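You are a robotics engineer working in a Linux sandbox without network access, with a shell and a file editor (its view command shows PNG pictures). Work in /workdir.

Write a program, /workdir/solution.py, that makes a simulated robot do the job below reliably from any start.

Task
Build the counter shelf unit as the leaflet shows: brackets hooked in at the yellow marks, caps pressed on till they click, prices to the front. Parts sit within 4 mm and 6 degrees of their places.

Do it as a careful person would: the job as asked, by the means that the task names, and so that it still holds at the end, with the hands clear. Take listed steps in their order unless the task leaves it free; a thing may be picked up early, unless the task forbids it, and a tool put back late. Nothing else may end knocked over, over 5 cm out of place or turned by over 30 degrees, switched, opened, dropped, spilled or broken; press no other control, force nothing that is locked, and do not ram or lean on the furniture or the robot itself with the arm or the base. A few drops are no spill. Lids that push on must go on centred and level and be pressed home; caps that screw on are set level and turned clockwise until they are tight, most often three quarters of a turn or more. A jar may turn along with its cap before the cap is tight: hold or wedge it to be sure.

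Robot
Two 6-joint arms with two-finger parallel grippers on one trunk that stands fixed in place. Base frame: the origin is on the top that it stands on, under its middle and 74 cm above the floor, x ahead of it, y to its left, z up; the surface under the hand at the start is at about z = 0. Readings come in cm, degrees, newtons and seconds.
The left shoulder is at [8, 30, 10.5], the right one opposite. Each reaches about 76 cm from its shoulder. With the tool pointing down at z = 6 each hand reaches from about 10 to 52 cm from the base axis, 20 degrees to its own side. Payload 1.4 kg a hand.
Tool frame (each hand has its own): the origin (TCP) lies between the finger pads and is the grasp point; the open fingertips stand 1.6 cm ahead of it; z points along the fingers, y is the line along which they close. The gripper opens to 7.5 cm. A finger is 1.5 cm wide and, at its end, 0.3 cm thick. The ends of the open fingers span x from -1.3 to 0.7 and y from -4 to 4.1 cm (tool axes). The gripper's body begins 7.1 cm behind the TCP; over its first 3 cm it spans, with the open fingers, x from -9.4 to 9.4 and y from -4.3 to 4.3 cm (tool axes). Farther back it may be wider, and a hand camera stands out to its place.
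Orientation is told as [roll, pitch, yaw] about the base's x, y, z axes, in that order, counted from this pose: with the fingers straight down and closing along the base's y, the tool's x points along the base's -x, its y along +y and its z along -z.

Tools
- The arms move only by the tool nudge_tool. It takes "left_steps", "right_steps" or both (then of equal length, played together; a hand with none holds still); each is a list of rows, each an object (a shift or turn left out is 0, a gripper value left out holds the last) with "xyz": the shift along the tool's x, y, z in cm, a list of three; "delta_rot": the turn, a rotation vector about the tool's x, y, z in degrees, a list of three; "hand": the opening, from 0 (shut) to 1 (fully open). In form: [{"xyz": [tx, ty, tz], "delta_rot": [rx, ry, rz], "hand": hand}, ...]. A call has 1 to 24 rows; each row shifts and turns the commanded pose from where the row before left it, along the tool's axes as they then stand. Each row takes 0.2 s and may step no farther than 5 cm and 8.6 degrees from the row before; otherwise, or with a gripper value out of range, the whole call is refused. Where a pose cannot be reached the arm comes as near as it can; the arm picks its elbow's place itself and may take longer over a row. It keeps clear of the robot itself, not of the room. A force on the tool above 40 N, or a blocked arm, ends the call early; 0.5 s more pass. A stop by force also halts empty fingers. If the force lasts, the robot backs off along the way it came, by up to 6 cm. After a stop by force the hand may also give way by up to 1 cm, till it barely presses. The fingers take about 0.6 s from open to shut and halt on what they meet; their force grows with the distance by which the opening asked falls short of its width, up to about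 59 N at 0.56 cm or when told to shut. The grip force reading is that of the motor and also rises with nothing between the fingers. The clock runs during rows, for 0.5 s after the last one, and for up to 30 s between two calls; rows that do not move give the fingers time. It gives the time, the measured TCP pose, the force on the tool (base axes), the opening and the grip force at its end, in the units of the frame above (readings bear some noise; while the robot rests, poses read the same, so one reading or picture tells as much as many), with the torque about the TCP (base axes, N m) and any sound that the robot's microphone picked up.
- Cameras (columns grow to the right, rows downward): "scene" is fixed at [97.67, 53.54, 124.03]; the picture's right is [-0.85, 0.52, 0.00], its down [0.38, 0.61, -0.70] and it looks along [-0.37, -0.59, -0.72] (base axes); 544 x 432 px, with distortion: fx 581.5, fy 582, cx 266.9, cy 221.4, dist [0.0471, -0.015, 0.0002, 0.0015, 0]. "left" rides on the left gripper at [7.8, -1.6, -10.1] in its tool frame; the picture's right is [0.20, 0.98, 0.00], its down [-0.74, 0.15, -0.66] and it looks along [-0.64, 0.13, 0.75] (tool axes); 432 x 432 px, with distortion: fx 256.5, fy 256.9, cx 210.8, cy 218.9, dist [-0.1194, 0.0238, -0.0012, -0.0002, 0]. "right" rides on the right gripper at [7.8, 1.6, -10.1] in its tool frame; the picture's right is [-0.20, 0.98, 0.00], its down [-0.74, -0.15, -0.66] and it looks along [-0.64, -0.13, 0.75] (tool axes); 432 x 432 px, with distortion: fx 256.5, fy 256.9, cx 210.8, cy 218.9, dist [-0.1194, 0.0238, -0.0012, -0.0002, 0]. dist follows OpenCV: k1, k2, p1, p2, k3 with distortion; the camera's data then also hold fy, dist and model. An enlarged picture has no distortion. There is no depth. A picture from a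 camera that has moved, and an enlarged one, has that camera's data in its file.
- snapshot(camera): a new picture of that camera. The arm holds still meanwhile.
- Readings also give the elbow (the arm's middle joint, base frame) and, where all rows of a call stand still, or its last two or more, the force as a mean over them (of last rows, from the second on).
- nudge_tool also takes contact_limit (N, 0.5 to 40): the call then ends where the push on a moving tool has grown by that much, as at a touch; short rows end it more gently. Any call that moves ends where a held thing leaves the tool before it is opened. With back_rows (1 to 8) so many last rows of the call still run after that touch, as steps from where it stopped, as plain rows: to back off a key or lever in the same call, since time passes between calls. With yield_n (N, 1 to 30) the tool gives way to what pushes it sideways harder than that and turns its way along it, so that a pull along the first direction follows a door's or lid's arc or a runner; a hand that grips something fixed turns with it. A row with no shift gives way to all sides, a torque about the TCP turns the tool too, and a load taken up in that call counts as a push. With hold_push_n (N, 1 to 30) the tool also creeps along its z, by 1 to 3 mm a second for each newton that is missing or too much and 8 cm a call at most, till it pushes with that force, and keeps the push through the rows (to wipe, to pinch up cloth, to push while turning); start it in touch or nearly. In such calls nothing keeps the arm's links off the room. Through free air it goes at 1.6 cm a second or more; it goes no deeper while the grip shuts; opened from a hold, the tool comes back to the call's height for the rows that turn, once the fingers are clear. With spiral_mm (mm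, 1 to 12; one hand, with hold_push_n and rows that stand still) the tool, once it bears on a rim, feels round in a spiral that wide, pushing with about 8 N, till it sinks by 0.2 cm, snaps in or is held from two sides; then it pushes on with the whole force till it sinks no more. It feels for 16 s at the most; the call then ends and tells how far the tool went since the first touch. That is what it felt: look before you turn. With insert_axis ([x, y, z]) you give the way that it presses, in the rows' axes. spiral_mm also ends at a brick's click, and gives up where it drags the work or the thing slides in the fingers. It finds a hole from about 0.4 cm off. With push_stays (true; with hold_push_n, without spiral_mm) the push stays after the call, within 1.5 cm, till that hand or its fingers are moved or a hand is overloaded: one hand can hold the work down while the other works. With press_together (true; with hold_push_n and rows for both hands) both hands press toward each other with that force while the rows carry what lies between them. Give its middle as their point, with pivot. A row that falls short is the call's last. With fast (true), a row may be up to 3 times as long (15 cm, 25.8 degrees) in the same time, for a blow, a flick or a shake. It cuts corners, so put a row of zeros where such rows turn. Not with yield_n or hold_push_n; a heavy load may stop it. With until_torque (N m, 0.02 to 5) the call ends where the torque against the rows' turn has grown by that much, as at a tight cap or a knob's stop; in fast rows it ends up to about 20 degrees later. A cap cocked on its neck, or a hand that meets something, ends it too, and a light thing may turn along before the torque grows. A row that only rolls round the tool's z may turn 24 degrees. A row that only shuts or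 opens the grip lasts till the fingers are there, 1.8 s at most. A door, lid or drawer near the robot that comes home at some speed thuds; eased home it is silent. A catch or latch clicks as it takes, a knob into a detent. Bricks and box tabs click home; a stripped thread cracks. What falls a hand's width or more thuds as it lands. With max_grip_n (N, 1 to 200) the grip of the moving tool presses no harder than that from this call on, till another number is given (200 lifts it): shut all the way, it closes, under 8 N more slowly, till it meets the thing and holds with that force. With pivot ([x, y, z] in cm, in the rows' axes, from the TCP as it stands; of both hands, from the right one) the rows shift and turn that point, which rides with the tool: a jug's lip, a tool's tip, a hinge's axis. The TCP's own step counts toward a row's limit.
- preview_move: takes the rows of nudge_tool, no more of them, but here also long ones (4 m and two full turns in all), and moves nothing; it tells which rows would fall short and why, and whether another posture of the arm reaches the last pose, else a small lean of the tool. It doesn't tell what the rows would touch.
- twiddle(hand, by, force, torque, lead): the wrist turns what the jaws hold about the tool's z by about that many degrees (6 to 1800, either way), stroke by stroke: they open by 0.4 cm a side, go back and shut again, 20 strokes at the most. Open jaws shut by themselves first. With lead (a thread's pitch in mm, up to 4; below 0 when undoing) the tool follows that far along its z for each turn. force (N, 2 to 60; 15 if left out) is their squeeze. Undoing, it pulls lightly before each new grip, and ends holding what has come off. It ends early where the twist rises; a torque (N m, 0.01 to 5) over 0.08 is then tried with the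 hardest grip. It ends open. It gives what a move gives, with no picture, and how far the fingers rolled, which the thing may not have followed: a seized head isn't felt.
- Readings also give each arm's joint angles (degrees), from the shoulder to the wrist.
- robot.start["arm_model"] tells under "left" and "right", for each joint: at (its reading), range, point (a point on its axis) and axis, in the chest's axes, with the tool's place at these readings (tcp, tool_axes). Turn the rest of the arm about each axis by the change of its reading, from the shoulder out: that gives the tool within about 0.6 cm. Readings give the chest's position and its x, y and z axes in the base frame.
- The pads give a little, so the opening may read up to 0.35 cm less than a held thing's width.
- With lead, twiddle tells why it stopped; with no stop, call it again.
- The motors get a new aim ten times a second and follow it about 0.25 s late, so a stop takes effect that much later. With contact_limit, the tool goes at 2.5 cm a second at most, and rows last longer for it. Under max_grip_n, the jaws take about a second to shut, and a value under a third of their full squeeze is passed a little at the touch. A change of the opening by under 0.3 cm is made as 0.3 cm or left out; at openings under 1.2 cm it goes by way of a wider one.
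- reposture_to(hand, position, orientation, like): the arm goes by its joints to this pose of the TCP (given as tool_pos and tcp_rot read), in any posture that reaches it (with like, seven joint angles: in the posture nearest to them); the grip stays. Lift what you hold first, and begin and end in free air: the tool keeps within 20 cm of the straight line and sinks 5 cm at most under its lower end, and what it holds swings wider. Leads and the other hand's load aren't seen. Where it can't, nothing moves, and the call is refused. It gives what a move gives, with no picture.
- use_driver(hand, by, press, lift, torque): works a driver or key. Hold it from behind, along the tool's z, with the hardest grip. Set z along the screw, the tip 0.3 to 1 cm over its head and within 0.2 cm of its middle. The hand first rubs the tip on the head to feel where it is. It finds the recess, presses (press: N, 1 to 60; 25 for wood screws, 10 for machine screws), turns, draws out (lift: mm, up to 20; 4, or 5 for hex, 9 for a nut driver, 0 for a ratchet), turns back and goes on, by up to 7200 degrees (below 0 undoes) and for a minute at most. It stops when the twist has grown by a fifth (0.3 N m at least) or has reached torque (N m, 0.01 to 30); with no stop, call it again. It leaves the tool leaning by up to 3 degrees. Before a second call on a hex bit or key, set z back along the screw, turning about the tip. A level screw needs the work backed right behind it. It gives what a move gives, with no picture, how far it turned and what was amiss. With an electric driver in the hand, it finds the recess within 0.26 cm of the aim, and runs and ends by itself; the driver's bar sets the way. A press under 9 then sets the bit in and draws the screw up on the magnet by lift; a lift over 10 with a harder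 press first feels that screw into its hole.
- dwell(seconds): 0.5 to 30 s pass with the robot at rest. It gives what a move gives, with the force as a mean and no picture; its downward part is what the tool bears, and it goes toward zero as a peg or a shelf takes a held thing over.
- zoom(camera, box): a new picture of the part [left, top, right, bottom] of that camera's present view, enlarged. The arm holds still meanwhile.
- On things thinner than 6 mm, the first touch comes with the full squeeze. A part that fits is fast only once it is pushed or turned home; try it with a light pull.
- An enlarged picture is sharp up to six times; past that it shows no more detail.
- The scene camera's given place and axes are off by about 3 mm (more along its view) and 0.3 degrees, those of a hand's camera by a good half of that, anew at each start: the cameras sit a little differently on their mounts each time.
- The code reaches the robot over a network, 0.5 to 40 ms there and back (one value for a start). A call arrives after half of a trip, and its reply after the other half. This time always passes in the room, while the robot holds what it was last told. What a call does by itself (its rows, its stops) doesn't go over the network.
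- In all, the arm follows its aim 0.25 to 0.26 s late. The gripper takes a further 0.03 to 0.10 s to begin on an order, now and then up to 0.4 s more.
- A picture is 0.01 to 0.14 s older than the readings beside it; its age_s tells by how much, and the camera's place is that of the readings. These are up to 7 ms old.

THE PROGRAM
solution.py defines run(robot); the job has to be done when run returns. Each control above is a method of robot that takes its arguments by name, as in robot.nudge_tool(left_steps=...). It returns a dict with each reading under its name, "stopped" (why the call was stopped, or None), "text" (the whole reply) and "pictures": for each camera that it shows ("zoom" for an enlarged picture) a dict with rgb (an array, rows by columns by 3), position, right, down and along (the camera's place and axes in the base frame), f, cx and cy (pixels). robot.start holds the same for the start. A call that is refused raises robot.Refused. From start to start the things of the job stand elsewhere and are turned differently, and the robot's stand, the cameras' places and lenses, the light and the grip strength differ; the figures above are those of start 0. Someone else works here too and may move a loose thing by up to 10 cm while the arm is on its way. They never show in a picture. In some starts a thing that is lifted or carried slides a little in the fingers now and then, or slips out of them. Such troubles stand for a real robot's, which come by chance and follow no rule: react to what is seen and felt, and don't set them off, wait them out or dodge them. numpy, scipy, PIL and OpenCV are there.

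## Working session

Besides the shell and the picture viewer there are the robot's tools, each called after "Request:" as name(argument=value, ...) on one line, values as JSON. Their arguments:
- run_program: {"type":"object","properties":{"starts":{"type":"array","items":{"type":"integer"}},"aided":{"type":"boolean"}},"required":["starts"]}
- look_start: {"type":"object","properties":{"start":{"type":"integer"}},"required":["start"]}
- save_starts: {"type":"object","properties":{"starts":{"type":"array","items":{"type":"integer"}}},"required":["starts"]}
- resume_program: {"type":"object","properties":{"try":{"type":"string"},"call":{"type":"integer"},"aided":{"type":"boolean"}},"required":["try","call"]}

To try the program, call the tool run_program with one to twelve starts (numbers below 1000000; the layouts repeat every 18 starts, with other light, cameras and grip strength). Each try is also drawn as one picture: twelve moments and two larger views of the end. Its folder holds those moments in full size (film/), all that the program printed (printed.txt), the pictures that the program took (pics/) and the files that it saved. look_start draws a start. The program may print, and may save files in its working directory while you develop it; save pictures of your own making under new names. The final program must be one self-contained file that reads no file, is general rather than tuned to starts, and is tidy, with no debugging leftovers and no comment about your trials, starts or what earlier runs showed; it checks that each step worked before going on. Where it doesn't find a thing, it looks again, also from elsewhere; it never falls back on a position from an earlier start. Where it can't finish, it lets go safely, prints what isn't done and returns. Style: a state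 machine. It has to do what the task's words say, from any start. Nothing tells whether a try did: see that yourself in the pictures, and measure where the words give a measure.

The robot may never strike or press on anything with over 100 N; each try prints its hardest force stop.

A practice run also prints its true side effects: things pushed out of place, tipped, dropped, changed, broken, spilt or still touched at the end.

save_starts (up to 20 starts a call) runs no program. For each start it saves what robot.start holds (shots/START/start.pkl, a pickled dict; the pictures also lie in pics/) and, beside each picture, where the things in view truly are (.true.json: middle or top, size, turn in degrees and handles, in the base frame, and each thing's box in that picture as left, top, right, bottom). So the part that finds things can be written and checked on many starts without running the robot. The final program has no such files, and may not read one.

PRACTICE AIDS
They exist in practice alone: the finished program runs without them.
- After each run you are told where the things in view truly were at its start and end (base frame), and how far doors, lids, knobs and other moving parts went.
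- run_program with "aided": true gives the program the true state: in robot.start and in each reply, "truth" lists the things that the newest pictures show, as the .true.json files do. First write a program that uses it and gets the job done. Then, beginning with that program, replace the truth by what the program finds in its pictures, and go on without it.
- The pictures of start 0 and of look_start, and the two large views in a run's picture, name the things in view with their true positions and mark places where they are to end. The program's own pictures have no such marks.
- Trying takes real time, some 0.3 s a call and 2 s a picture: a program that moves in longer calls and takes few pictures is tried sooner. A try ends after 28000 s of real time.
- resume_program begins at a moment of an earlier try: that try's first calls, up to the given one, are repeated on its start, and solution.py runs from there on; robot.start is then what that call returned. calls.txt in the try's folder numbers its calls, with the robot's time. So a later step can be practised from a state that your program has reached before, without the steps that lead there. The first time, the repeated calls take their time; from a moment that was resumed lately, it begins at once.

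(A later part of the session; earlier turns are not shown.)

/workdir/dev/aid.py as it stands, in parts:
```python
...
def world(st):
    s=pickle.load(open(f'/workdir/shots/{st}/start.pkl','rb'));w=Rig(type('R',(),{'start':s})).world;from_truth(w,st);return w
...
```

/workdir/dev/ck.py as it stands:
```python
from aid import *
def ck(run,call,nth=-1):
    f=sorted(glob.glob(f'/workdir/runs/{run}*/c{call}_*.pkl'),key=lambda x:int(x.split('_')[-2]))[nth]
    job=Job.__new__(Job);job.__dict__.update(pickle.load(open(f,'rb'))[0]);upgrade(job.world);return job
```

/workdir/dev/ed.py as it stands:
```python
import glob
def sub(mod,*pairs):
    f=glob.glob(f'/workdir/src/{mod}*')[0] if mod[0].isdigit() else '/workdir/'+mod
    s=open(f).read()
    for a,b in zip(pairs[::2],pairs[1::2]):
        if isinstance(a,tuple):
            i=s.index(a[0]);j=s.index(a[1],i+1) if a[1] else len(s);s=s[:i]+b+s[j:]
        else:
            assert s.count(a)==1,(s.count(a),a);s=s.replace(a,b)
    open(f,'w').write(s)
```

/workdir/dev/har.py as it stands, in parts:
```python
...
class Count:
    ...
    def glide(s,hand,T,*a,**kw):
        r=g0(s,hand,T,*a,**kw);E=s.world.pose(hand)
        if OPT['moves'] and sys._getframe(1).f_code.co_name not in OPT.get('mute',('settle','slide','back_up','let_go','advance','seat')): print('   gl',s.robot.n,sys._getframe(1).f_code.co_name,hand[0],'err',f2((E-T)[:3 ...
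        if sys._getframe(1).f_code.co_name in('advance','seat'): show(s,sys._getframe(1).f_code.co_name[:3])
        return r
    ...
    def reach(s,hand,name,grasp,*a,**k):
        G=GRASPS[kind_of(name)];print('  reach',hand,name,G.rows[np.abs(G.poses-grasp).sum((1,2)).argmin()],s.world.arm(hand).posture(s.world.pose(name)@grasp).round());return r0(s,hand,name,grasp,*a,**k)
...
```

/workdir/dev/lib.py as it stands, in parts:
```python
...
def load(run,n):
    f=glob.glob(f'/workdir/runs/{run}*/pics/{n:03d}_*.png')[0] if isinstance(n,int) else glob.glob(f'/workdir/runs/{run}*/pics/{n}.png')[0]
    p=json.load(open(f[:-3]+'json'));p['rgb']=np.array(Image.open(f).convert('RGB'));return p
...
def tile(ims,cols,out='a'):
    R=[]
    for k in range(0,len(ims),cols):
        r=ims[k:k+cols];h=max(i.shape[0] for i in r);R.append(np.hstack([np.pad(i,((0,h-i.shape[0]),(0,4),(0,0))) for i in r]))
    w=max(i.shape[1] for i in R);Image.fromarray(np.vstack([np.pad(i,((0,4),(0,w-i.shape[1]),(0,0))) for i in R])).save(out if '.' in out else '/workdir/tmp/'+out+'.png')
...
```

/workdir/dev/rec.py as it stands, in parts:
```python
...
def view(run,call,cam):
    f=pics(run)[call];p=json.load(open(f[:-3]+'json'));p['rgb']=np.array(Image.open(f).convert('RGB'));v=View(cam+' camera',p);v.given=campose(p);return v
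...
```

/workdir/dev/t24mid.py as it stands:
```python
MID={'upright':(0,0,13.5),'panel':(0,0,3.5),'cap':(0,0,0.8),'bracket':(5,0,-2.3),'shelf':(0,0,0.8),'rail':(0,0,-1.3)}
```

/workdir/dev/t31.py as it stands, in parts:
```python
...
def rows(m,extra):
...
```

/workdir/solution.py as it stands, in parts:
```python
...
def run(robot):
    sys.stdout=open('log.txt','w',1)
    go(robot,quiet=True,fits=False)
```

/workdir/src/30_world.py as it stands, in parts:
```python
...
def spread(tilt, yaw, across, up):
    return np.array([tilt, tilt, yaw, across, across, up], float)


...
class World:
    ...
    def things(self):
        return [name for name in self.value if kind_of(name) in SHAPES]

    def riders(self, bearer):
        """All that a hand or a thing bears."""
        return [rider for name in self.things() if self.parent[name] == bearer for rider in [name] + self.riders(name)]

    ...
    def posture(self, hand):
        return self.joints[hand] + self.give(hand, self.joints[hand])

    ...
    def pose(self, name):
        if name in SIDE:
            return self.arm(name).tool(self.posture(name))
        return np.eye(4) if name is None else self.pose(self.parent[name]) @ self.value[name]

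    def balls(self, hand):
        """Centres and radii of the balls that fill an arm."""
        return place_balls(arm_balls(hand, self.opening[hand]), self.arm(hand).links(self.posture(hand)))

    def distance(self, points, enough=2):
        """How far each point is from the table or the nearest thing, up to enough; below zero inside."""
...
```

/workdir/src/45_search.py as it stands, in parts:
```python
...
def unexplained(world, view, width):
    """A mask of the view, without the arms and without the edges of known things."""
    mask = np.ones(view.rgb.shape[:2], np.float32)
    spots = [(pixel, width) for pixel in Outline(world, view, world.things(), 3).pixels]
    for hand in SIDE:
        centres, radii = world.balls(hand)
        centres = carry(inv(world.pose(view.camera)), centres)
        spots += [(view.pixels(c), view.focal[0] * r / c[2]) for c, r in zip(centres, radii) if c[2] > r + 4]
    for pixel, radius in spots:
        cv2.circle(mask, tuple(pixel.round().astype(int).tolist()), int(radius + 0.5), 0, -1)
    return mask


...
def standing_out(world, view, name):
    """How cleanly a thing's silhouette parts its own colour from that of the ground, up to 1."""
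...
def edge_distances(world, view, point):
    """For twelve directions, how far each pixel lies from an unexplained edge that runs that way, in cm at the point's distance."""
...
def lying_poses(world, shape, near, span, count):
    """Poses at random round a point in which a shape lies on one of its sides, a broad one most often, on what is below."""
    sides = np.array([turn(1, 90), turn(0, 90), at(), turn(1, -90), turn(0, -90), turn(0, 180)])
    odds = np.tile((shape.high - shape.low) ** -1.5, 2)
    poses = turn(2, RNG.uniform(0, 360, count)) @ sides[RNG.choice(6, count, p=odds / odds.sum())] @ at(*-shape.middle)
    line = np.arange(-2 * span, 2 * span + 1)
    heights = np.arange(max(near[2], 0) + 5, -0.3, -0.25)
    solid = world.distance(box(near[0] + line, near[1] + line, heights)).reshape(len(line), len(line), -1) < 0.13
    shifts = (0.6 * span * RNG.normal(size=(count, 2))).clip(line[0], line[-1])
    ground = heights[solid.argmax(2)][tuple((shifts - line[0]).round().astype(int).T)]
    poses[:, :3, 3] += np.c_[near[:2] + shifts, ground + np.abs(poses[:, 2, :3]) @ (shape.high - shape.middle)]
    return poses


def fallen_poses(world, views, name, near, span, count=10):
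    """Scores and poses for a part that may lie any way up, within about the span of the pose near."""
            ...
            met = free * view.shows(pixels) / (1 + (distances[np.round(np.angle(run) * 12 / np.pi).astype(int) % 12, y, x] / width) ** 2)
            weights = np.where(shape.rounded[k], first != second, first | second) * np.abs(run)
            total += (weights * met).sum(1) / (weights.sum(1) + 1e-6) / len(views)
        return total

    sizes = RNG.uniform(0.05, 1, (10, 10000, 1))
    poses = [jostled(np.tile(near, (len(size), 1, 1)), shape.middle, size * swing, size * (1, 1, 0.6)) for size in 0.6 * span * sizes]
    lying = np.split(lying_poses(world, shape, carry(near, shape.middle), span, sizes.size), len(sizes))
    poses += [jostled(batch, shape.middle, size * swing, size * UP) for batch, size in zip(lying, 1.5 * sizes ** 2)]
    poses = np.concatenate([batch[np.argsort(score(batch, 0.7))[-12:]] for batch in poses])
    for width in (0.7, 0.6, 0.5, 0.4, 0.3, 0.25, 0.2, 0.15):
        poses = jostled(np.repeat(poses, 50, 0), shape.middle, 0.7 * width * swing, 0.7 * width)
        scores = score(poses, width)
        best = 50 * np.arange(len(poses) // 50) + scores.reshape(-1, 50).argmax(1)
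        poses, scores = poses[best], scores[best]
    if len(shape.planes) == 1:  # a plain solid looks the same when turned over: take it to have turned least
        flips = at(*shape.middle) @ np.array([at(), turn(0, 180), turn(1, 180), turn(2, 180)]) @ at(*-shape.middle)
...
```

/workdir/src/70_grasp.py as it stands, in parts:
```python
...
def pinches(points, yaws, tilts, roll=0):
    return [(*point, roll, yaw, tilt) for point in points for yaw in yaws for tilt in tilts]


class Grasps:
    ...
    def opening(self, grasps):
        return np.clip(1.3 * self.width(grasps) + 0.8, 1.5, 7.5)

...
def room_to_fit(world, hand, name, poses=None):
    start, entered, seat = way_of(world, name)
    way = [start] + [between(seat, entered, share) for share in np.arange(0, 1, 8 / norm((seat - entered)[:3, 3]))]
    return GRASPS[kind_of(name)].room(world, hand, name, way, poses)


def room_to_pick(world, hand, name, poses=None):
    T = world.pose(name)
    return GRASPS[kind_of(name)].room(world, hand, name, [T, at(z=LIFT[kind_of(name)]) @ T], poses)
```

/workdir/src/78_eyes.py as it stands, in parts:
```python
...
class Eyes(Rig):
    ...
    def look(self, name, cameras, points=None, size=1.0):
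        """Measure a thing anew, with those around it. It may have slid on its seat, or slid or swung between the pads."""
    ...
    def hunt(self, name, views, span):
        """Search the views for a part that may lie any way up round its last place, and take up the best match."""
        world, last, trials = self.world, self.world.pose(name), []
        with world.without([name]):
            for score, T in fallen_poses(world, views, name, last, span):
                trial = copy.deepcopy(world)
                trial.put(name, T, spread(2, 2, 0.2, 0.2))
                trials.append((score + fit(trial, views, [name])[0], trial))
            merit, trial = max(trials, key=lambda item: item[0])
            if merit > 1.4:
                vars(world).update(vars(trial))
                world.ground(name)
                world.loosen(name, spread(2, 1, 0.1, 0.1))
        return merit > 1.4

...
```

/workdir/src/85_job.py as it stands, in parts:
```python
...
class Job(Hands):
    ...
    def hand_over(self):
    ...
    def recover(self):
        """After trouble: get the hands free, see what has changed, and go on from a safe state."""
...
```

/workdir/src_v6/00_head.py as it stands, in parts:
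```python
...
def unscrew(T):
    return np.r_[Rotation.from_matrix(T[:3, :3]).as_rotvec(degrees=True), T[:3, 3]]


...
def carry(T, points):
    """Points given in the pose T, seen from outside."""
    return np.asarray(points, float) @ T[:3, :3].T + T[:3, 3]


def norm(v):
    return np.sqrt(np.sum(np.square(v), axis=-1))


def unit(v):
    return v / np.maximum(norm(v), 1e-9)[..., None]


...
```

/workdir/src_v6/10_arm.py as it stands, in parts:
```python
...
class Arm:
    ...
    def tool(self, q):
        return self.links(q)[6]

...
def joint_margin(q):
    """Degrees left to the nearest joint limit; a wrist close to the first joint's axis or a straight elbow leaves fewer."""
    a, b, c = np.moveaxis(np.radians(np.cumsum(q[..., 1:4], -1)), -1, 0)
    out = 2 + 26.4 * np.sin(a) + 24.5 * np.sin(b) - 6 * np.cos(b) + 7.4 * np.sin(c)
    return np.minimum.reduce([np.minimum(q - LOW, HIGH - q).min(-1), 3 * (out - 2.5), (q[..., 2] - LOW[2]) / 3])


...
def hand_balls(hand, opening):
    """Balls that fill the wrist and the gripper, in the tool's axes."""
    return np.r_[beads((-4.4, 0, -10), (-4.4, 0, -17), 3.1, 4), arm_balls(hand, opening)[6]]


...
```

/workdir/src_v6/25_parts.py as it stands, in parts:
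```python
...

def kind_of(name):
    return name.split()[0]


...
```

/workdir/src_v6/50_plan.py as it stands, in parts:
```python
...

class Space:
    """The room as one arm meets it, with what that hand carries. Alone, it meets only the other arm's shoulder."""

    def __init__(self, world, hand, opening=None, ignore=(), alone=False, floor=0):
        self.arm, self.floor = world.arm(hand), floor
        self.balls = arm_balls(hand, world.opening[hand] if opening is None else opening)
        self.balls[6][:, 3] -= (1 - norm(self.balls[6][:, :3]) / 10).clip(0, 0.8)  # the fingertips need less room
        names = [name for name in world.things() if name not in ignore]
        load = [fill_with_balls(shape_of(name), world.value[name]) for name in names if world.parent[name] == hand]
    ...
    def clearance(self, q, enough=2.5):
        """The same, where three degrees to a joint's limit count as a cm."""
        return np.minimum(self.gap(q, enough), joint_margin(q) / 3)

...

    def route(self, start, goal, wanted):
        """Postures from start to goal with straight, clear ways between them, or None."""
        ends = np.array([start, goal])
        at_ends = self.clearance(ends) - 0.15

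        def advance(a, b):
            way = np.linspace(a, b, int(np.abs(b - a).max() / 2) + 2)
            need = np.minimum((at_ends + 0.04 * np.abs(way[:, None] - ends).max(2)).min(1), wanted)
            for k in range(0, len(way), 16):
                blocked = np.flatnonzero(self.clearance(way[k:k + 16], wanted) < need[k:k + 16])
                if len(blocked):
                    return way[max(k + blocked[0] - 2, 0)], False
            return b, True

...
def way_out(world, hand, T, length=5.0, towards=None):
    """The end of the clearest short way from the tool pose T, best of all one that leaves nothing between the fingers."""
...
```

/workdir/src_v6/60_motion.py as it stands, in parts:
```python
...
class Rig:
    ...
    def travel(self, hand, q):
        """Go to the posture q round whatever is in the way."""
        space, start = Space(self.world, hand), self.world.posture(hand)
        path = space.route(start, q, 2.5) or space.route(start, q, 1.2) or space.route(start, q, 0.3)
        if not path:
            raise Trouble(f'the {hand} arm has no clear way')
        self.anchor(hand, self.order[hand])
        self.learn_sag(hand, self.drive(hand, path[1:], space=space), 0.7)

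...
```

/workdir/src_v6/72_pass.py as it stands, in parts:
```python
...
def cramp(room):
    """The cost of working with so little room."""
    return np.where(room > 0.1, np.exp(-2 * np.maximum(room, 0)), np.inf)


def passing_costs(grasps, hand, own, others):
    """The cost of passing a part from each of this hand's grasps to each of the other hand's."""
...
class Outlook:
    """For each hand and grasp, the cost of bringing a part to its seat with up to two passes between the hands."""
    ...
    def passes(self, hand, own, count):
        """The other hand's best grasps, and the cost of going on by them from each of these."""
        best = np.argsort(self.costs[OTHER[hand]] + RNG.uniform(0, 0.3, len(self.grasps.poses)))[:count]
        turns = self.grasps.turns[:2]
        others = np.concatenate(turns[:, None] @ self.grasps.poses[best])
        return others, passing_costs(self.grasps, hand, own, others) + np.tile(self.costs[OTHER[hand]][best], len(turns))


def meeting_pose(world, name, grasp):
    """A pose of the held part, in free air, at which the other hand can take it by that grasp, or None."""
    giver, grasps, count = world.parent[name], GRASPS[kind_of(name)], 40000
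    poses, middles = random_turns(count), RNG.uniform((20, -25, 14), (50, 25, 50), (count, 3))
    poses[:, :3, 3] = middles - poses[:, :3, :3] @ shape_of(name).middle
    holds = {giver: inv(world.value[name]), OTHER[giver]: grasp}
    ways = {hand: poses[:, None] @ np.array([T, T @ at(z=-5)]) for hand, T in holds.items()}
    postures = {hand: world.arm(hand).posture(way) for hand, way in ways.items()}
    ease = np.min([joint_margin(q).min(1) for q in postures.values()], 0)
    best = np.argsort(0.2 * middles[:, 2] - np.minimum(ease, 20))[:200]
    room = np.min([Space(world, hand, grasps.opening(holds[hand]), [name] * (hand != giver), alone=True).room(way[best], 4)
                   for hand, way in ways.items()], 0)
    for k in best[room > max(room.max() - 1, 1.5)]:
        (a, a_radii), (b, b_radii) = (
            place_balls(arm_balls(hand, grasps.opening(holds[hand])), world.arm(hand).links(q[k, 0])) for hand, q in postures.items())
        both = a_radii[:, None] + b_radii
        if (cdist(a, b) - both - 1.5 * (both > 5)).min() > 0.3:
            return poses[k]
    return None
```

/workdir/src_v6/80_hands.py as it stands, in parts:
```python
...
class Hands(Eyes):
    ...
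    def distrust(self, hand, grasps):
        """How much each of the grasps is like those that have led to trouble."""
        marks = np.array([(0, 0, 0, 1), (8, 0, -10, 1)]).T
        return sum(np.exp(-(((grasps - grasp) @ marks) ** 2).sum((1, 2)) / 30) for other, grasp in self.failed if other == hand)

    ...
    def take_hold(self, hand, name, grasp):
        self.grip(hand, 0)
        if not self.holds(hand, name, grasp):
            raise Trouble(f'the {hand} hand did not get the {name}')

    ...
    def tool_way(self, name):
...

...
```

```bash
cd /workdir; cat > dev/t55.py <<'E'
import sys
from rec import *
F=sorted(glob.glob('/workdir/runs/*/h[0-9]*.pkl'));F=[f for f in F if not('187' in f and int(f[-8:-4])>530) and not ('190' in f and int(f[-8:-4])>480)]
for f in F[int(sys.argv[1])::2]:
    d=pickle.load(open(f,'rb'));run=f.split('/')[-2];w,name=d['w'],d['name'];V=[view(run,d['n']-len(d['cams'])+1+k,c) for k,c in enumerate(d['cams'])]
    T=[t['centre'] for t in d['truth'] if KIND.get(t['name'])==kind_of(name) and 'centre' in t]
    T=[t for t in T if all(norm(carry(w.pose(n),MID[kind_of(n)])-t)>1.3 for n in w.things() if kind_of(n)==kind_of(name) and n!=name)] or [(0,0,-99)]
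    last=w.pose(name);w.value.pop(name);R=[]
    for sc,P in fallen_poses(w,V,name,last,d['span']):
        t=copy.deepcopy(w);t.put(name,P,spread(2,2,.2,.2));sh=fit(t,V,[name])[0]
        R.append((sc+sh,sc,sh,standing_out(t,V[0],name),min(norm(carry(t.pose(name),MID[kind_of(name)])-c) for c in T)))
    R.sort(reverse=True);g=lambda L:' '.join('%.2f'%x for x in L[0]) if L else '-'
    print(run[-3:],d['n'],name,d['span'],'off %.0f'%norm(carry(last,MID[kind_of(name)])-T[0]),'| true',g([r for r in R if r[4]<.8]),'| false',g([r for r in R if r[4]>2.5]),flush=True)
E
(python dev/t55.py 0 > tmp/h0.txt 2>&1 &) ; (python dev/t55.py 1 > tmp/h1.txt 2>&1 &) ; sleep 15
cat > /tmp/e.py <<'E'
import sys;sys.path.insert(0,'/workdir/dev')
from ed import sub
sub('70',("        bodies = [hand_balls","        self.poses, self.rows"),'''        bodies = [hand_balls('right', self.opening(T)) for T in poses]
        clear = [(shape.distance(carry(T, body[:, :3])) - body[:, 3])[body[:, 2] < -3].min() > 0.5 for T, body in zip(poses, bodies)]
''',
'''range(-50, 66, 5))
             + pinches([(0, y, -1.3)''','''range(-50, 66, 5))
             + pinches([(0, y, -2.4) for y in (-6, -3, 0, 3, 6)], (90, 270), range(150, 241, 10))
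             + pinches([(0, y, -1.3)''')
sub('85','''        grasps, costs = self.outlook.passes(hand, hold, 200)
''','''        grasps, costs = self.outlook.passes(hand, hold, 200)
        costs += 0.3 * self.distrust(OTHER[hand], grasps)
''')
E
python /tmp/e.py; grep -n "self.tried" src/*.py; sleep 500; sort tmp/h0.txt tmp/h1.txt
```

```text
src/80_hands.py:17:        self.tried, self.failed = [], []  # hand and grasp: the latest one, and those that led to trouble
src/80_hands.py:37:        world, self.tried = self.world, [(hand, grasp)]
src/85_job.py:36:            self.tried, self.failed = [], self.failed + self.tried
                                                                                ~~~~^^^^^^^^^^^^^^^^^^^^^^^^^^^^^^^^^
           ^^^^^^^^^^^^^^^^^^^
      ~~~~^^^^^
    assert len(calls)==len(fs),(len(calls),len(fs));_P[run]=dict(zip(calls,fs))
    d=pickle.load(open(f,'rb'));run=f.split('/')[-2];w,name=d['w'],d['name'];V=[view(run,d['n']-len(d['cams'])+1+k,c) for k,c in enumerate(d['cams'])]
    f=pics(run)[call];p=json.load(open(f[:-3]+'json'));p['rgb']=np.array(Image.open(f).convert('RGB'));v=View(cam+' camera',p);v.given=campose(p);return v
  File "/workdir/dev/rec.py", line 12, in view
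  File "/workdir/dev/rec.py", line 9, in pics
  File "/workdir/dev/t55.py", line 5, in <module>
181 365 panel 1 8 off 9 | true 1.58 0.59 0.99 0.66 0.14 | false 1.32 0.52 0.80 0.36 13.63
183 628 bracket 1 8 off 75 | true - | false 1.26 0.53 0.73 0.15 79.79
183 636 bracket 1 16 off 75 | true - | false 1.66 0.69 0.98 0.09 78.23
183 822 shelf 1 11 off 78 | true - | false 1.10 0.43 0.67 0.33 80.83
183 830 shelf 1 25 off 78 | true - | false 1.13 0.44 0.69 0.20 87.36
185 1110 bracket 4 8 off 92 | true - | false 1.76 0.80 0.96 0.89 95.83
185 1146 bracket 4 11 off 96 | true - | false 1.41 0.70 0.71 0.88 94.85
185 1155 bracket 4 25 off 96 | true - | false 1.54 0.73 0.81 0.91 99.45
187 447 panel 2 11 off 10 | true - | false 1.21 0.42 0.79 0.12 22.29
187 521 panel 3 8 off 4 | true - | false 1.28 0.44 0.83 0.29 11.89
190 458 panel 3 8 off 12 | true - | false 1.23 0.47 0.76 0.46 2.78
190 477 panel 3 8 off 23 | true - | false 1.48 0.65 0.84 0.04 20.99
195 561 panel 3 8 off 3 | true 1.82 0.83 0.99 0.95 0.13 | false 1.04 0.51 0.52 0.16 10.94
AssertionError: (256, 38)
Traceback (most recent call last):
```

```bash
cd /workdir; sed -i "s#for f in F\[int(sys.argv\[1\])::2\]:#for f in [f for f in F[int(sys.argv[1])::2] if '/068' not in f]:#" dev/t55.py; (python dev/t55.py 0 > tmp/h0.txt 2>&1 &) ; cat > dev/t56.py <<'E'
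import sys
from rec import *
ims=[]
for f in sys.argv[1:]:
    f=glob.glob('/workdir/runs/'+f+'.pkl')[0];d=pickle.load(open(f,'rb'));run=f.split('/')[-2];w,name=d['w'],d['name'];V=[view(run,d['n']-len(d['cams'])+1+k,c) for k,c in enumerate(d['cams'])]
    last=w.pose(name);w.value.pop(name)
    for v in V:
        im=v.rgb.copy();im[edge_distances(w,v,last[:3,3]).min(0)==0]=(255,0,0);ims.append(cv2.resize(im,None,fx=.8,fy=.8,interpolation=cv2.INTER_AREA))
tile(ims,4)
E
python dev/t56.py 069*190/h0458 069*190/h0462 069*183/h0636 069*181/h0365
```

```text
(no output)
```

View /workdir/tmp/a.png

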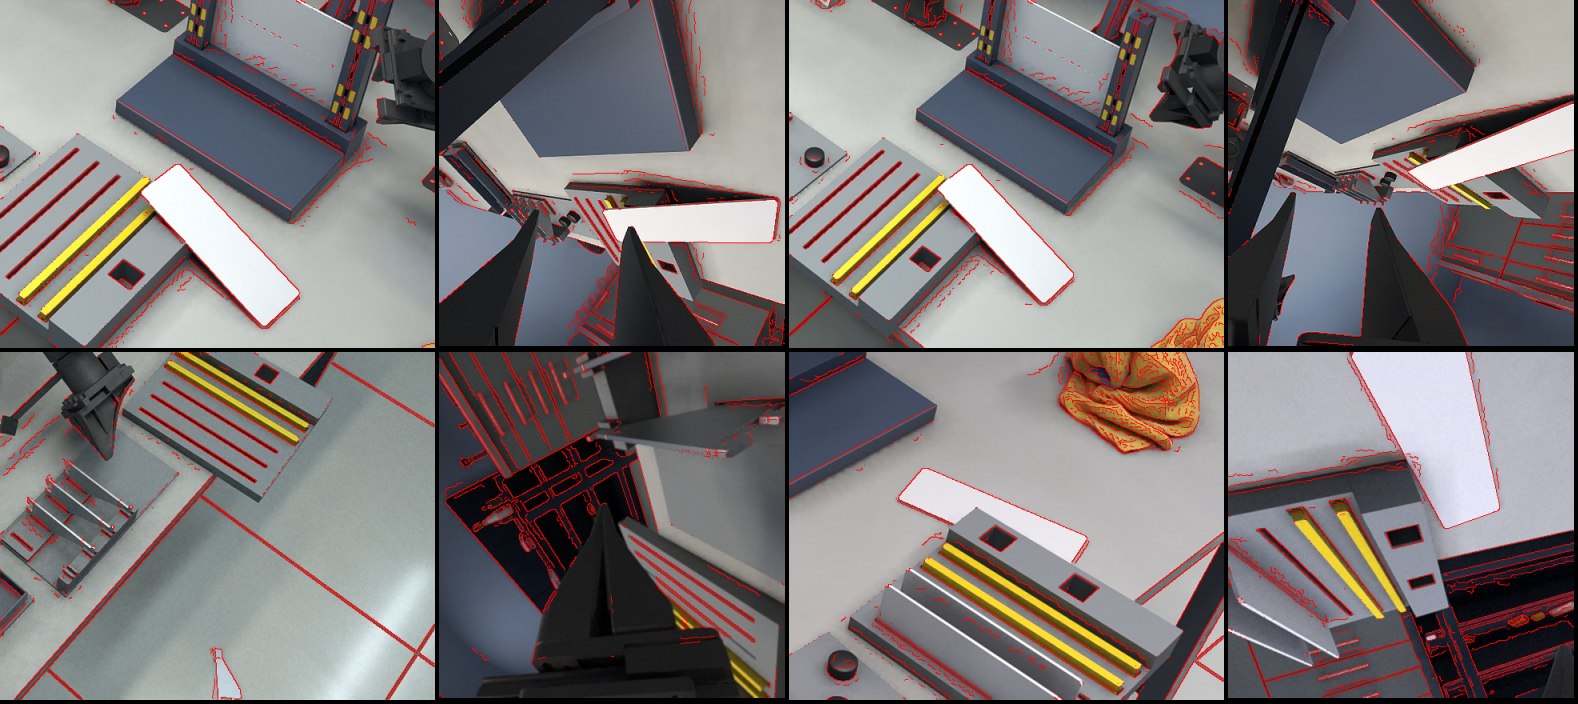

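```bash
cd /workdir; cat > /tmp/e.py <<'E'
import sys;sys.path.insert(0,'/workdir/dev')
from ed import sub
sub('25','''

def kind_of(name):''','''SLOTS = box(np.arange(-10.4, 10.5, 0.4), (-2.24, -5.54, -8.84), (2,))  # the middles of the panels' slots in the rack


def kind_of(name):''')
sub('45','''"""A mask of the view, without the arms and without the edges of known things."""''','''"""A mask of the view, without the edges of known things, the arms and the rack's slots."""''',
'''    for hand in SIDE:
        centres, radii = world.balls(hand)
        centres = carry''','''    slots = [(carry(world.pose('rack'), SLOTS), np.full(len(SLOTS), 0.55))] if 'rack' in world.value else []
    for centres, radii in [world.balls(hand) for hand in SIDE] + slots:
        centres = carry''',
"1.5 * sizes ** 2","3 * sizes ** 2","(0.6 * span * RNG.normal(size=(count, 2)))","((0.5 * span + 2) * RNG.normal(size=(count, 2)))")
sub('78',"trials.append((score + fit(trial, views, [name])[0], trial))","share = fit(trial, views, [name])[0]\n                trials.append((score + share + max(standing_out(trial, view, name) for view in views) / 2, trial))",
"if merit > 1.4:","if merit > 1.7:","return merit > 1.4","return merit > 1.7")
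sub('50','''class Space:''','''def table_front(world):
    """How far ahead the table is known to go."""
    return carry(world.pose('tray'), SHAPES['tray'].bounds)[:, 0].max()


class Space:''',
'''    def route(self, start, goal, wanted):
        """Postures from start to goal with straight, clear ways between them, or None."""
        ends = np.array([start, goal])
''','''    def route(self, start, goal, wanted, front=np.inf):
        """Postures from start to goal with straight, clear ways between them, or None. The tool keeps behind the front."""
        ends = np.array([start, goal])
        front = max(front, self.arm.tool(ends)[:, 0, 3].max() + 4)
''','''                blocked = np.flatnonzero(self.clearance(way[k:k + 16], wanted) < need[k:k + 16])''','''                blocked = np.flatnonzero(self.clearance(way[k:k + 16], wanted) < need[k:k + 16])''',
'''            for k in range(0, len(way), 16):''','''            need[self.arm.tool(way)[:, 0, 3] > front] = np.inf
            for k in range(0, len(way), 16):''')
sub('60','''        """Go to the posture q round whatever is in the way."""''','''        """Go to the posture q round whatever is in the way, if possible keeping a load over the table."""''',
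"        path = space.route(start, q, 2.5) or","        front = table_front(self.world) - 8 if self.world.riders(hand) else np.inf\n        path = space.route(start, q, 2.5, front) or")
sub('72',"0.2 * middles[:, 2] - np","0.2 * middles[:, 2] + 0.5 * np.maximum(middles[:, 0], table_front(world) - 14) - np")
sub('dev/t55.py',"R.append((sc+sh,sc,sh,standing_out(t,V[0],name),","so=max(standing_out(t,v,name) for v in V);R.append((sc+sh+so/2,sc,sh,so,")
E
python /tmp/e.py; cat tmp/h0.txt
cat > dev/t57.py <<'E'
# planning check: pick/bring/offer from checkpoints
import sys
from ck import *
for d in sorted(glob.glob('/workdir/runs/06[47]_start*'))[int(sys.argv[1]):18:2]:
    run=d.split('/')[-1];out=[]
    for f in sorted(glob.glob(d+'/c*_*.pkl'),key=lambda x:int(x.split('_')[-2])):
        st=f.split('_')[-1][:-4]
        if st not in('pick','offer','handover'): continue
        job=Job.__new__(Job);job.__dict__.update(pickle.load(open(f,'rb'))[0]);w=job.world;n=job.todo[0]
        if st=='pick' and n.startswith('shelf'):
            o=Outlook(w,n,50);c=min((cramp(room_to_pick(w,'right',m)[0])+o.costs['right']).min() for m in job.todo if m.startswith('shelf'));out.append('%s %.2f'%(n,c))
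        elif st!='pick':
            h=w.parent[n]
            if st=='offer': a,b,_=job.tool_way(n);T=way_out(w,h,a,3.5,unit((a-b)[:3,3]))
            else: T=job.meeting[0]@inv(w.value[n])
            s=Space(w,h);q=w.arm(h).posture(T)
            if joint_margin(q)<0 or n[0] in 'cp' and st=='offer': continue
            t=time.process_time();p=s.route(w.posture(h),q,2.5,table_front(w)-8);t=time.process_time()-t
            if not p or t>4: out.append('%s %s %s %.0fs free %s'%(st,n,bool(p),t,bool(s.route(w.posture(h),q,2.5))))
    print(run[-3:],'; '.join(out),flush=True)
E
pkill -f t55; (timeout 500 python dev/t57.py 0 > tmp/p0.txt 2>&1 &); timeout 500 python dev/t57.py 1; cat tmp/p0.txt
```

```text
181 949 rail 1 8 off 3 | true 1.75 0.77 0.98 0.65 0.25 | false 1.40 0.70 0.70 0.44 4.48
183 632 bracket 1 11 off 75 | true - | false 1.26 0.53 0.72 0.12 79.91
183 818 shelf 1 8 off 78 | true - | false 1.01 0.45 0.56 0.28 75.86
150 shelf 1 0.25; shelf 2 0.55
152 shelf 1 0.28; shelf 2 0.64; offer shelf 2 True 9s free True
154 shelf 1 0.67; shelf 2 1.02
156 
158 shelf 1 0.72; shelf 2 0.91
160 shelf 1 0.84; shelf 2 1.03
162 offer bracket 1 False 8s free True; shelf 1 1.44
164 shelf 1 0.65; shelf 2 0.85; offer shelf 2 True 12s free True
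166 shelf 1 0.65; shelf 2 1.02
149 shelf 1 0.35; shelf 2 0.67
151 shelf 1 0.65; shelf 2 1.04
153 shelf 1 0.66; shelf 2 inf; shelf 2 inf; shelf 2 inf
155 shelf 1 0.65; shelf 2 0.95
157 offer bracket 1 True 5s free True; shelf 1 0.75; shelf 2 1.46; shelf 2 1.87; offer shelf 2 True 4s free True
159 shelf 1 0.75; shelf 2 1.02
161 offer bracket 1 False 9s free True; shelf 1 0.95; shelf 2 1.46
```

```bash
cd /workdir; (python dev/t55.py 0 > tmp/h0.txt 2>&1; python dev/t55.py 1 > tmp/h1.txt 2>&1 ) & cd /workdir; cat > dev/t58.py <<'E'
import sys
from ck import *
G=GRASPS['shelf']
for d in sorted(glob.glob('/workdir/runs/0[56]*_start*'))[::-1]:
    run=d.split('/')[-1]
    if int(run.split('start')[1])%18 not in(9,14,0,17,13) or run<'056': continue
    seen=set()
    for f in sorted(glob.glob(d+'/c*_pick.pkl'),key=lambda x:int(x.split('_')[-2])):
        job=Job.__new__(Job);job.__dict__.update(pickle.load(open(f,'rb'))[0]);w=job.world;n=job.todo[0]
        if n=='shelf 2' and n not in seen:
            seen.add(n);r=room_to_pick(w,'right',n)[0];out=[]
            for b in(50,400):
                o=Outlook(w,n,b);c=cramp(r)+o.costs['right'];out.append('%.2f'%c.min())
            print(run,out,G.rows[c.argmin()][[1,4,5]],'picks',(r>.1).sum(),'%.2f'%r.max(),'fits',[(int((x>.1).sum()),round(float(x.max()),2)) for h in SIDE for x in [room_to_fit(w,h,n)[0]]],flush=True)
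E
python dev/t58.py; grep "reach.*shelf 2\|^pick\|^offer\|^bring" runs/064_start153/log.txt
```

```text
067_start176 ['0.94', '0.94'] [ -5. 270.   0.] picks 127 2.25 fits [(49, 2.5), (69, 2.5)]
067_start171 ['inf', '2.35'] [  2. 270.  45.] picks 12 1.15 fits [(51, 2.5), (63, 2.5)]
067_start161 ['1.46', '1.46'] [ -6.5 270.   25. ] picks 102 2.23 fits [(60, 2.5), (55, 2.5)]
064_start158 ['0.91', '0.91'] [ -3.5 270.    0. ] picks 126 2.24 fits [(52, 2.5), (68, 2.5)]
064_start157 ['1.46', '1.46'] [ -6.5 270.   25. ] picks 120 2.26 fits [(59, 2.5), (68, 2.5)]
064_start153 ['inf', '2.32'] [  2. 270.  45.] picks 17 1.34 fits [(50, 2.5), (64, 2.5)]
057_start144 ['1.23', '1.23'] [ -6.5 270.   10. ] picks 108 0.80 fits [(55, 2.5), (62, 2.5)]
057_start143 ['1.46', '1.46'] [ -6.5 270.   25. ] picks 101 2.24 fits [(60, 2.5), (55, 2.5)]
057_start140 ['0.91', '0.91'] [ -3.5 270.    0. ] picks 127 2.23 fits [(54, 2.5), (64, 2.5)]
057_start135 ['1.55', '1.55'] [ -6.5 270.   20. ] picks 79 2.23 fits [(57, 2.5), (64, 2.5)]
056_start121 ['1.54', '1.45'] [ -6.5 270.   20. ] picks 121 2.23 fits [(58, 2.5), (69, 2.5)]
056_start117 ['inf', 'inf'] [ -8.  90. -30.] picks 0 0.03 fits [(45, 2.5), (64, 2.5)]
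pick: no hand can take the shelf 2
pick: no hand can take the shelf 2
  reach right shelf 2 [  4.98   2.     1.4    0.   270.    45.  ] [-47.   3. 131.  15. -31. -41.]
  reach left shelf 2 [  4.98  -6.5    1.4    0.   270.   -50.  ] [  3. -25. 120.  48.  21. -98.]
  reach right shelf 2 [ 4.98  8.    1.4   0.   90.   35.  ] [ 39.  -4. 116. -35.  52.  94.]
```

```bash
cd /workdir; cat > dev/t59.py <<'E'
import sys
from ck import *
def plan(w,n,b=400):
    G=GRASPS[kind_of(n)];o=Outlook(w,n,b);r=room_to_pick(w,'right',n)[0];c=cramp(r)+o.costs['right'];k=c.argmin();h='right';s='%.2f: room %.2f'%(c[k],r[k])
    for _ in range(3):
        s+=' | %s %s flaw %.2f'%(h[0],G.rows[k][[0,1,4,5]].tolist(),G.flaw[k]);f=room_to_fit(w,h,n,G.poses[k][None])[0];g,cs=o.passes(h,G.poses[k][None],b)
        if cramp(f)<cs.min(): return s+' fit %.2f'%f[0]
        j=np.abs(G.poses-g[cs.argmin()]).sum((1,2)).argmin();s+=' pass %.2f'%passing_costs(G,h,G.poses[k][None],G.poses[j][None])[0,0];k=j;h=OTHER[h]
    return s
for run,n in (('067_start171','shelf 2'),('064_start153','shelf 2'),('067_start161','shelf 2'),('069_start180','shelf 1'),('069_start185','shelf 1'),('067_start176','shelf 2'),('064_start151','shelf 1'),('064_start151','shelf 2')):
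    for f in sorted(glob.glob('/workdir/runs/'+run+'/c*_pick.pkl'),key=lambda x:int(x.split('_')[-2])):
        job=Job.__new__(Job);job.__dict__.update(pickle.load(open(f,'rb'))[0])
        if job.todo[0]==n: print(run[-3:],n,plan(job.world,n),flush=True);break
E
python dev/t59.py; grep -h "reach.*shelf" runs/067_start171/log.txt runs/067_start161/log.txt runs/067_start162/log.txt| cut -c1-80
```

```text
171 shelf 2 2.35: room 1.15 | r [4.98, 2.0, 270.0, 45.0] flaw 0.04 pass 0.30 | l [4.98, -8.0, 270.0, -25.0] flaw 0.79 pass 0.33 | r [4.98, 8.0, 90.0, 35.0] flaw 0.79 fit 2.50
153 shelf 2 2.32: room 1.34 | r [4.98, 2.0, 270.0, 45.0] flaw 0.04 pass 0.30 | l [4.98, -8.0, 270.0, -25.0] flaw 0.79 pass 0.33 | r [4.98, 8.0, 90.0, 35.0] flaw 0.79 fit 2.50
161 shelf 2 1.46: room 2.12 | r [4.98, -6.5, 270.0, 25.0] flaw 0.41 pass 0.61 | l [4.98, 6.5, 270.0, 65.0] flaw 0.43 fit 2.50
180 shelf 1 1.07: room 1.40 | r [4.98, -5.0, 270.0, 10.0] flaw 0.18 pass 0.39 | l [4.98, 6.5, 270.0, 65.0] flaw 0.43 fit 2.50
185 shelf 1 0.86: room 1.50 | r [4.98, 5.0, 90.0, -30.0] flaw 0.19 pass 0.43 | l [4.98, -5.0, 270.0, 15.0] flaw 0.19 fit 2.50
176 shelf 2 0.94: room 0.79 | r [4.98, -5.0, 270.0, 0.0] flaw 0.18 pass 0.33 | l [4.98, 5.0, 270.0, 65.0] flaw 0.21 fit 2.50
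151 shelf 1 0.65: room 2.17 | r [4.98, -3.5, 270.0, -5.0] flaw 0.07 pass 0.35 | l [4.98, 5.0, 270.0, 65.0] flaw 0.21 fit 2.50
151 shelf 2 1.04: room 1.76 | r [4.98, -5.0, 270.0, 10.0] flaw 0.18 pass 0.39 | l [4.98, 6.5, 270.0, 65.0] flaw 0.43 fit 2.50
  reach right shelf 1 [  4.98  -3.5    1.4    0.   270.    -5.  ] [-13.  36.  80
  reach left shelf 1 [  4.98   5.     1.4    0.   270.    65.  ] [-43.  -4. 109.
  reach right shelf 2 [  4.98   2.     1.4    0.   270.    45.  ] [-48.   3. 131
  reach left shelf 2 [  4.98  -6.5    1.4    0.   270.   -50.  ] [  3.  -5. 129.
  reach right shelf 2 [ 4.98  8.    1.4   0.   90.   35.  ] [  3. -12. 128. -21.
  reach right shelf 1 [  4.98  -3.5    1.4    0.   270.    -5.  ] [-32.  47.  60
  reach left shelf 1 [  4.98   5.     1.4    0.   270.    65.  ] [-57.  10.  98.
  reach right shelf 2 [  4.98  -5.     1.4    0.   270.    20.  ] [-49.  52.  49
  reach left shelf 2 [  4.98   5.     1.4    0.    90.   -50.  ] [ -5. -24. 135.
  reach right shelf 2 [ 4.98  0.    1.4   0.   90.   35.  ] [ 49.   7. 103.   7.
  reach right shelf 1 [  4.98  -3.5    1.4    0.   270.    20.  ] [-32.  38.  75
  reach left shelf 1 [  4.98   5.     1.4    0.    90.   -50.  ] [ -6. -32. 151.
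  reach right shelf 1 [ 4.98  0.    1.4   0.   90.   35.  ] [ 35.   3. 135. -41.
```

```bash
cd /workdir; cat > /tmp/e.py <<'E'
import sys;sys.path.insert(0,'/workdir/dev')
from ed import sub
sub('70',("        self.flaw = 0.004","    def width"),'''        levers = (self.rows[:, :3] - best) * (1 - np.abs(self.poses[:, :3, 1]))
        self.flaw = 0.004 * norm(levers) ** 2 + 0.0005 * np.abs(self.rows[:, 5]) + 0.003 * self.rows[:, 3]
        self.flaw += (WEIGHTS.get(kind, 0) * norm(levers[:, :2]) / GRIP_TORQUE) ** 4 / 4

''',
("    'shelf': ((4.98","    'rail': ((0"),'''    'shelf': ((0.5, 0, 1.4), pinches([(4.98, y, 1.4) for y in (-8, -6.5, -5, -3.5, -2, 0, 2, 3.5, 5, 6.5, 8)], (90, 270), range(-50, 66, 5))
              + pinches([(-3.9, y, -0.28) for y in (-2, 0, 2)], (0, 180), FACE_ON, 90)),
''',"'shelf': (0.25, 0.25, 0.25)","'shelf': (0.25, 0.25, 1.04)")
E
python /tmp/e.py; python dev/t59.py; cat >> dev/drops.py <<'E'
def backpass(job):
    w=job.world;G=GRASPS['shelf'];n='shelf 2';job.todo[:]=[n]
    k=(cramp(room_to_pick(w,'right',n)[0])+G.flaw).argmin();g=G.poses[k];job.reach('right',n,g);job.take_hold('right',n,g);job.origin=w.pose(n)
    w.put(n,inv(g),np.zeros(6),'right');job.glide('right',at(z=4)@w.pose('right'),.15,shake=1.)
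    for rep in range(4):
        h=w.parent[n];job.look(n,[h,'scene']);print('hold',unscrew(w.value[n]@g).round(1))
        c=passing_costs(G,h,inv(w.value[n])[None],G.poses)[0]+G.flaw+RNG.uniform(0,.1,len(G.flaw))+9*((G.rows[:,3]==0) if h=='right' else (G.rows[:,3]!=0)|(G.rows[:,4]!=90)|(G.rows[:,5]<30))
        for i,k in enumerate(np.argsort(c)[:12]):
            m=meeting_pose(w,n,G.poses[k])
            if m is not None: break
        print('meeting',i,c[k].round(2),None if m is None else (m[:3,3].round(),m[2,:3].round(1)));g=G.poses[k];job.meeting=m,g
        try: job.hand_over()
        except Trouble as t: print('Trouble',t);job.recover()
E
./sol "quiet=True,fits=False,stop=lambda j,s:s=='clear_way',last=backpass" "from drops import backpass"; sort tmp/h0.txt tmp/h1.txt
```

```text
171 shelf 2 1.19: room 1.15 | r [4.98, 2.0, 270.0, 45.0] flaw 0.04 pass 0.30 | l [-3.9, 0.0, 180.0, -60.0] flaw 0.42 pass 0.30 | r [4.98, 0.0, 90.0, 35.0] flaw 0.02 fit 2.50
153 shelf 2 1.16: room 1.34 | r [4.98, 2.0, 270.0, 45.0] flaw 0.04 pass 0.30 | l [-3.9, 0.0, 180.0, -60.0] flaw 0.42 pass 0.30 | r [4.98, 0.0, 90.0, 35.0] flaw 0.02 fit 2.50
161 shelf 2 1.07: room 2.20 | r [4.98, 0.0, 270.0, 15.0] flaw 0.01 pass 0.30 | l [-3.9, 0.0, 180.0, -60.0] flaw 0.42 pass 0.30 | r [4.98, 0.0, 90.0, 35.0] flaw 0.02 fit 2.50
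180 shelf 1 1.05: room 2.21 | r [4.98, 0.0, 270.0, 5.0] flaw 0.00 pass 0.30 | l [-3.9, 0.0, 180.0, -60.0] flaw 0.42 pass 0.30 | r [4.98, 0.0, 90.0, 10.0] flaw 0.01 fit 2.50
185 shelf 1 0.86: room 1.50 | r [4.98, 5.0, 90.0, -30.0] flaw 0.19 pass 0.43 | l [4.98, -5.0, 270.0, 15.0] flaw 0.19 fit 2.50
176 shelf 2 0.94: room 0.79 | r [4.98, -5.0, 270.0, 0.0] flaw 0.18 pass 0.33 | l [4.98, 5.0, 270.0, 65.0] flaw 0.21 fit 2.50
151 shelf 1 0.65: room 2.17 | r [4.98, -3.5, 270.0, -5.0] flaw 0.07 pass 0.35 | l [4.98, 5.0, 270.0, 65.0] flaw 0.21 fit 2.50
151 shelf 2 1.04: room 1.76 | r [4.98, -5.0, 270.0, 10.0] flaw 0.18 pass 0.39 | l [4.98, 6.5, 270.0, 65.0] flaw 0.43 fit 2.50
181 365 panel 1 8 off 9 | true 2.03 0.60 0.99 0.87 0.15 | false 1.51 0.50 0.76 0.51 4.21
181 949 rail 1 8 off 3 | true 2.09 0.72 0.98 0.79 0.24 | false -
183 628 bracket 1 8 off 75 | true - | false 1.62 0.55 0.65 0.84 80.92
183 632 bracket 1 11 off 75 | true - | false 1.63 0.52 0.75 0.72 76.84
183 636 bracket 1 16 off 75 | true - | false 1.72 0.55 0.76 0.82 75.91
183 818 shelf 1 8 off 78 | true - | false 1.32 0.40 0.76 0.33 75.93
183 822 shelf 1 11 off 78 | true - | false 1.33 0.52 0.65 0.33 80.09
183 826 shelf 1 16 off 78 | true - | false 1.32 0.44 0.57 0.62 83.82
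183 830 shelf 1 25 off 78 | true - | false 1.27 0.39 0.57 0.62 83.88
185 1110 bracket 4 8 off 92 | true - | false 1.49 0.58 0.60 0.62 88.94
185 1141 bracket 4 8 off 96 | true - | false 1.69 0.53 0.77 0.77 101.12
185 1146 bracket 4 11 off 96 | true - | false 1.63 0.48 0.80 0.69 96.12
185 1151 bracket 4 16 off 96 | true - | false 1.69 0.58 0.67 0.88 89.45
185 1155 bracket 4 25 off 96 | true - | false 1.50 0.46 0.61 0.86 93.43
185 382 panel 1 8 off 3 | true 1.85 0.66 0.92 0.53 0.13 | false 1.66 0.45 0.79 0.85 5.81
187 443 panel 2 8 off 10 | true - | false 1.32 0.46 0.55 0.61 10.03
187 451 panel 2 16 off 10 | true - | false 1.65 0.49 0.99 0.34 21.16
187 526 panel 3 11 off 4 | true - | false 1.72 0.42 0.98 0.64 2.56
190 462 panel 3 11 off 12 | true 2.04 0.59 0.98 0.94 0.12 | false 1.59 0.45 0.71 0.85 2.64
195 1268 rail 2 8 off 1 | true 2.05 0.62 0.95 0.94 0.44 | false 1.71 0.67 0.78 0.54 3.03
195 474 panel 2 8 off 6 | true 2.11 0.67 0.99 0.90 0.06 | false 1.68 0.62 0.81 0.51 2.69
195 842 bracket 2 8 off 4 | true 2.05 0.66 0.94 0.90 0.12 | false 1.27 0.51 0.54 0.45 2.96
```

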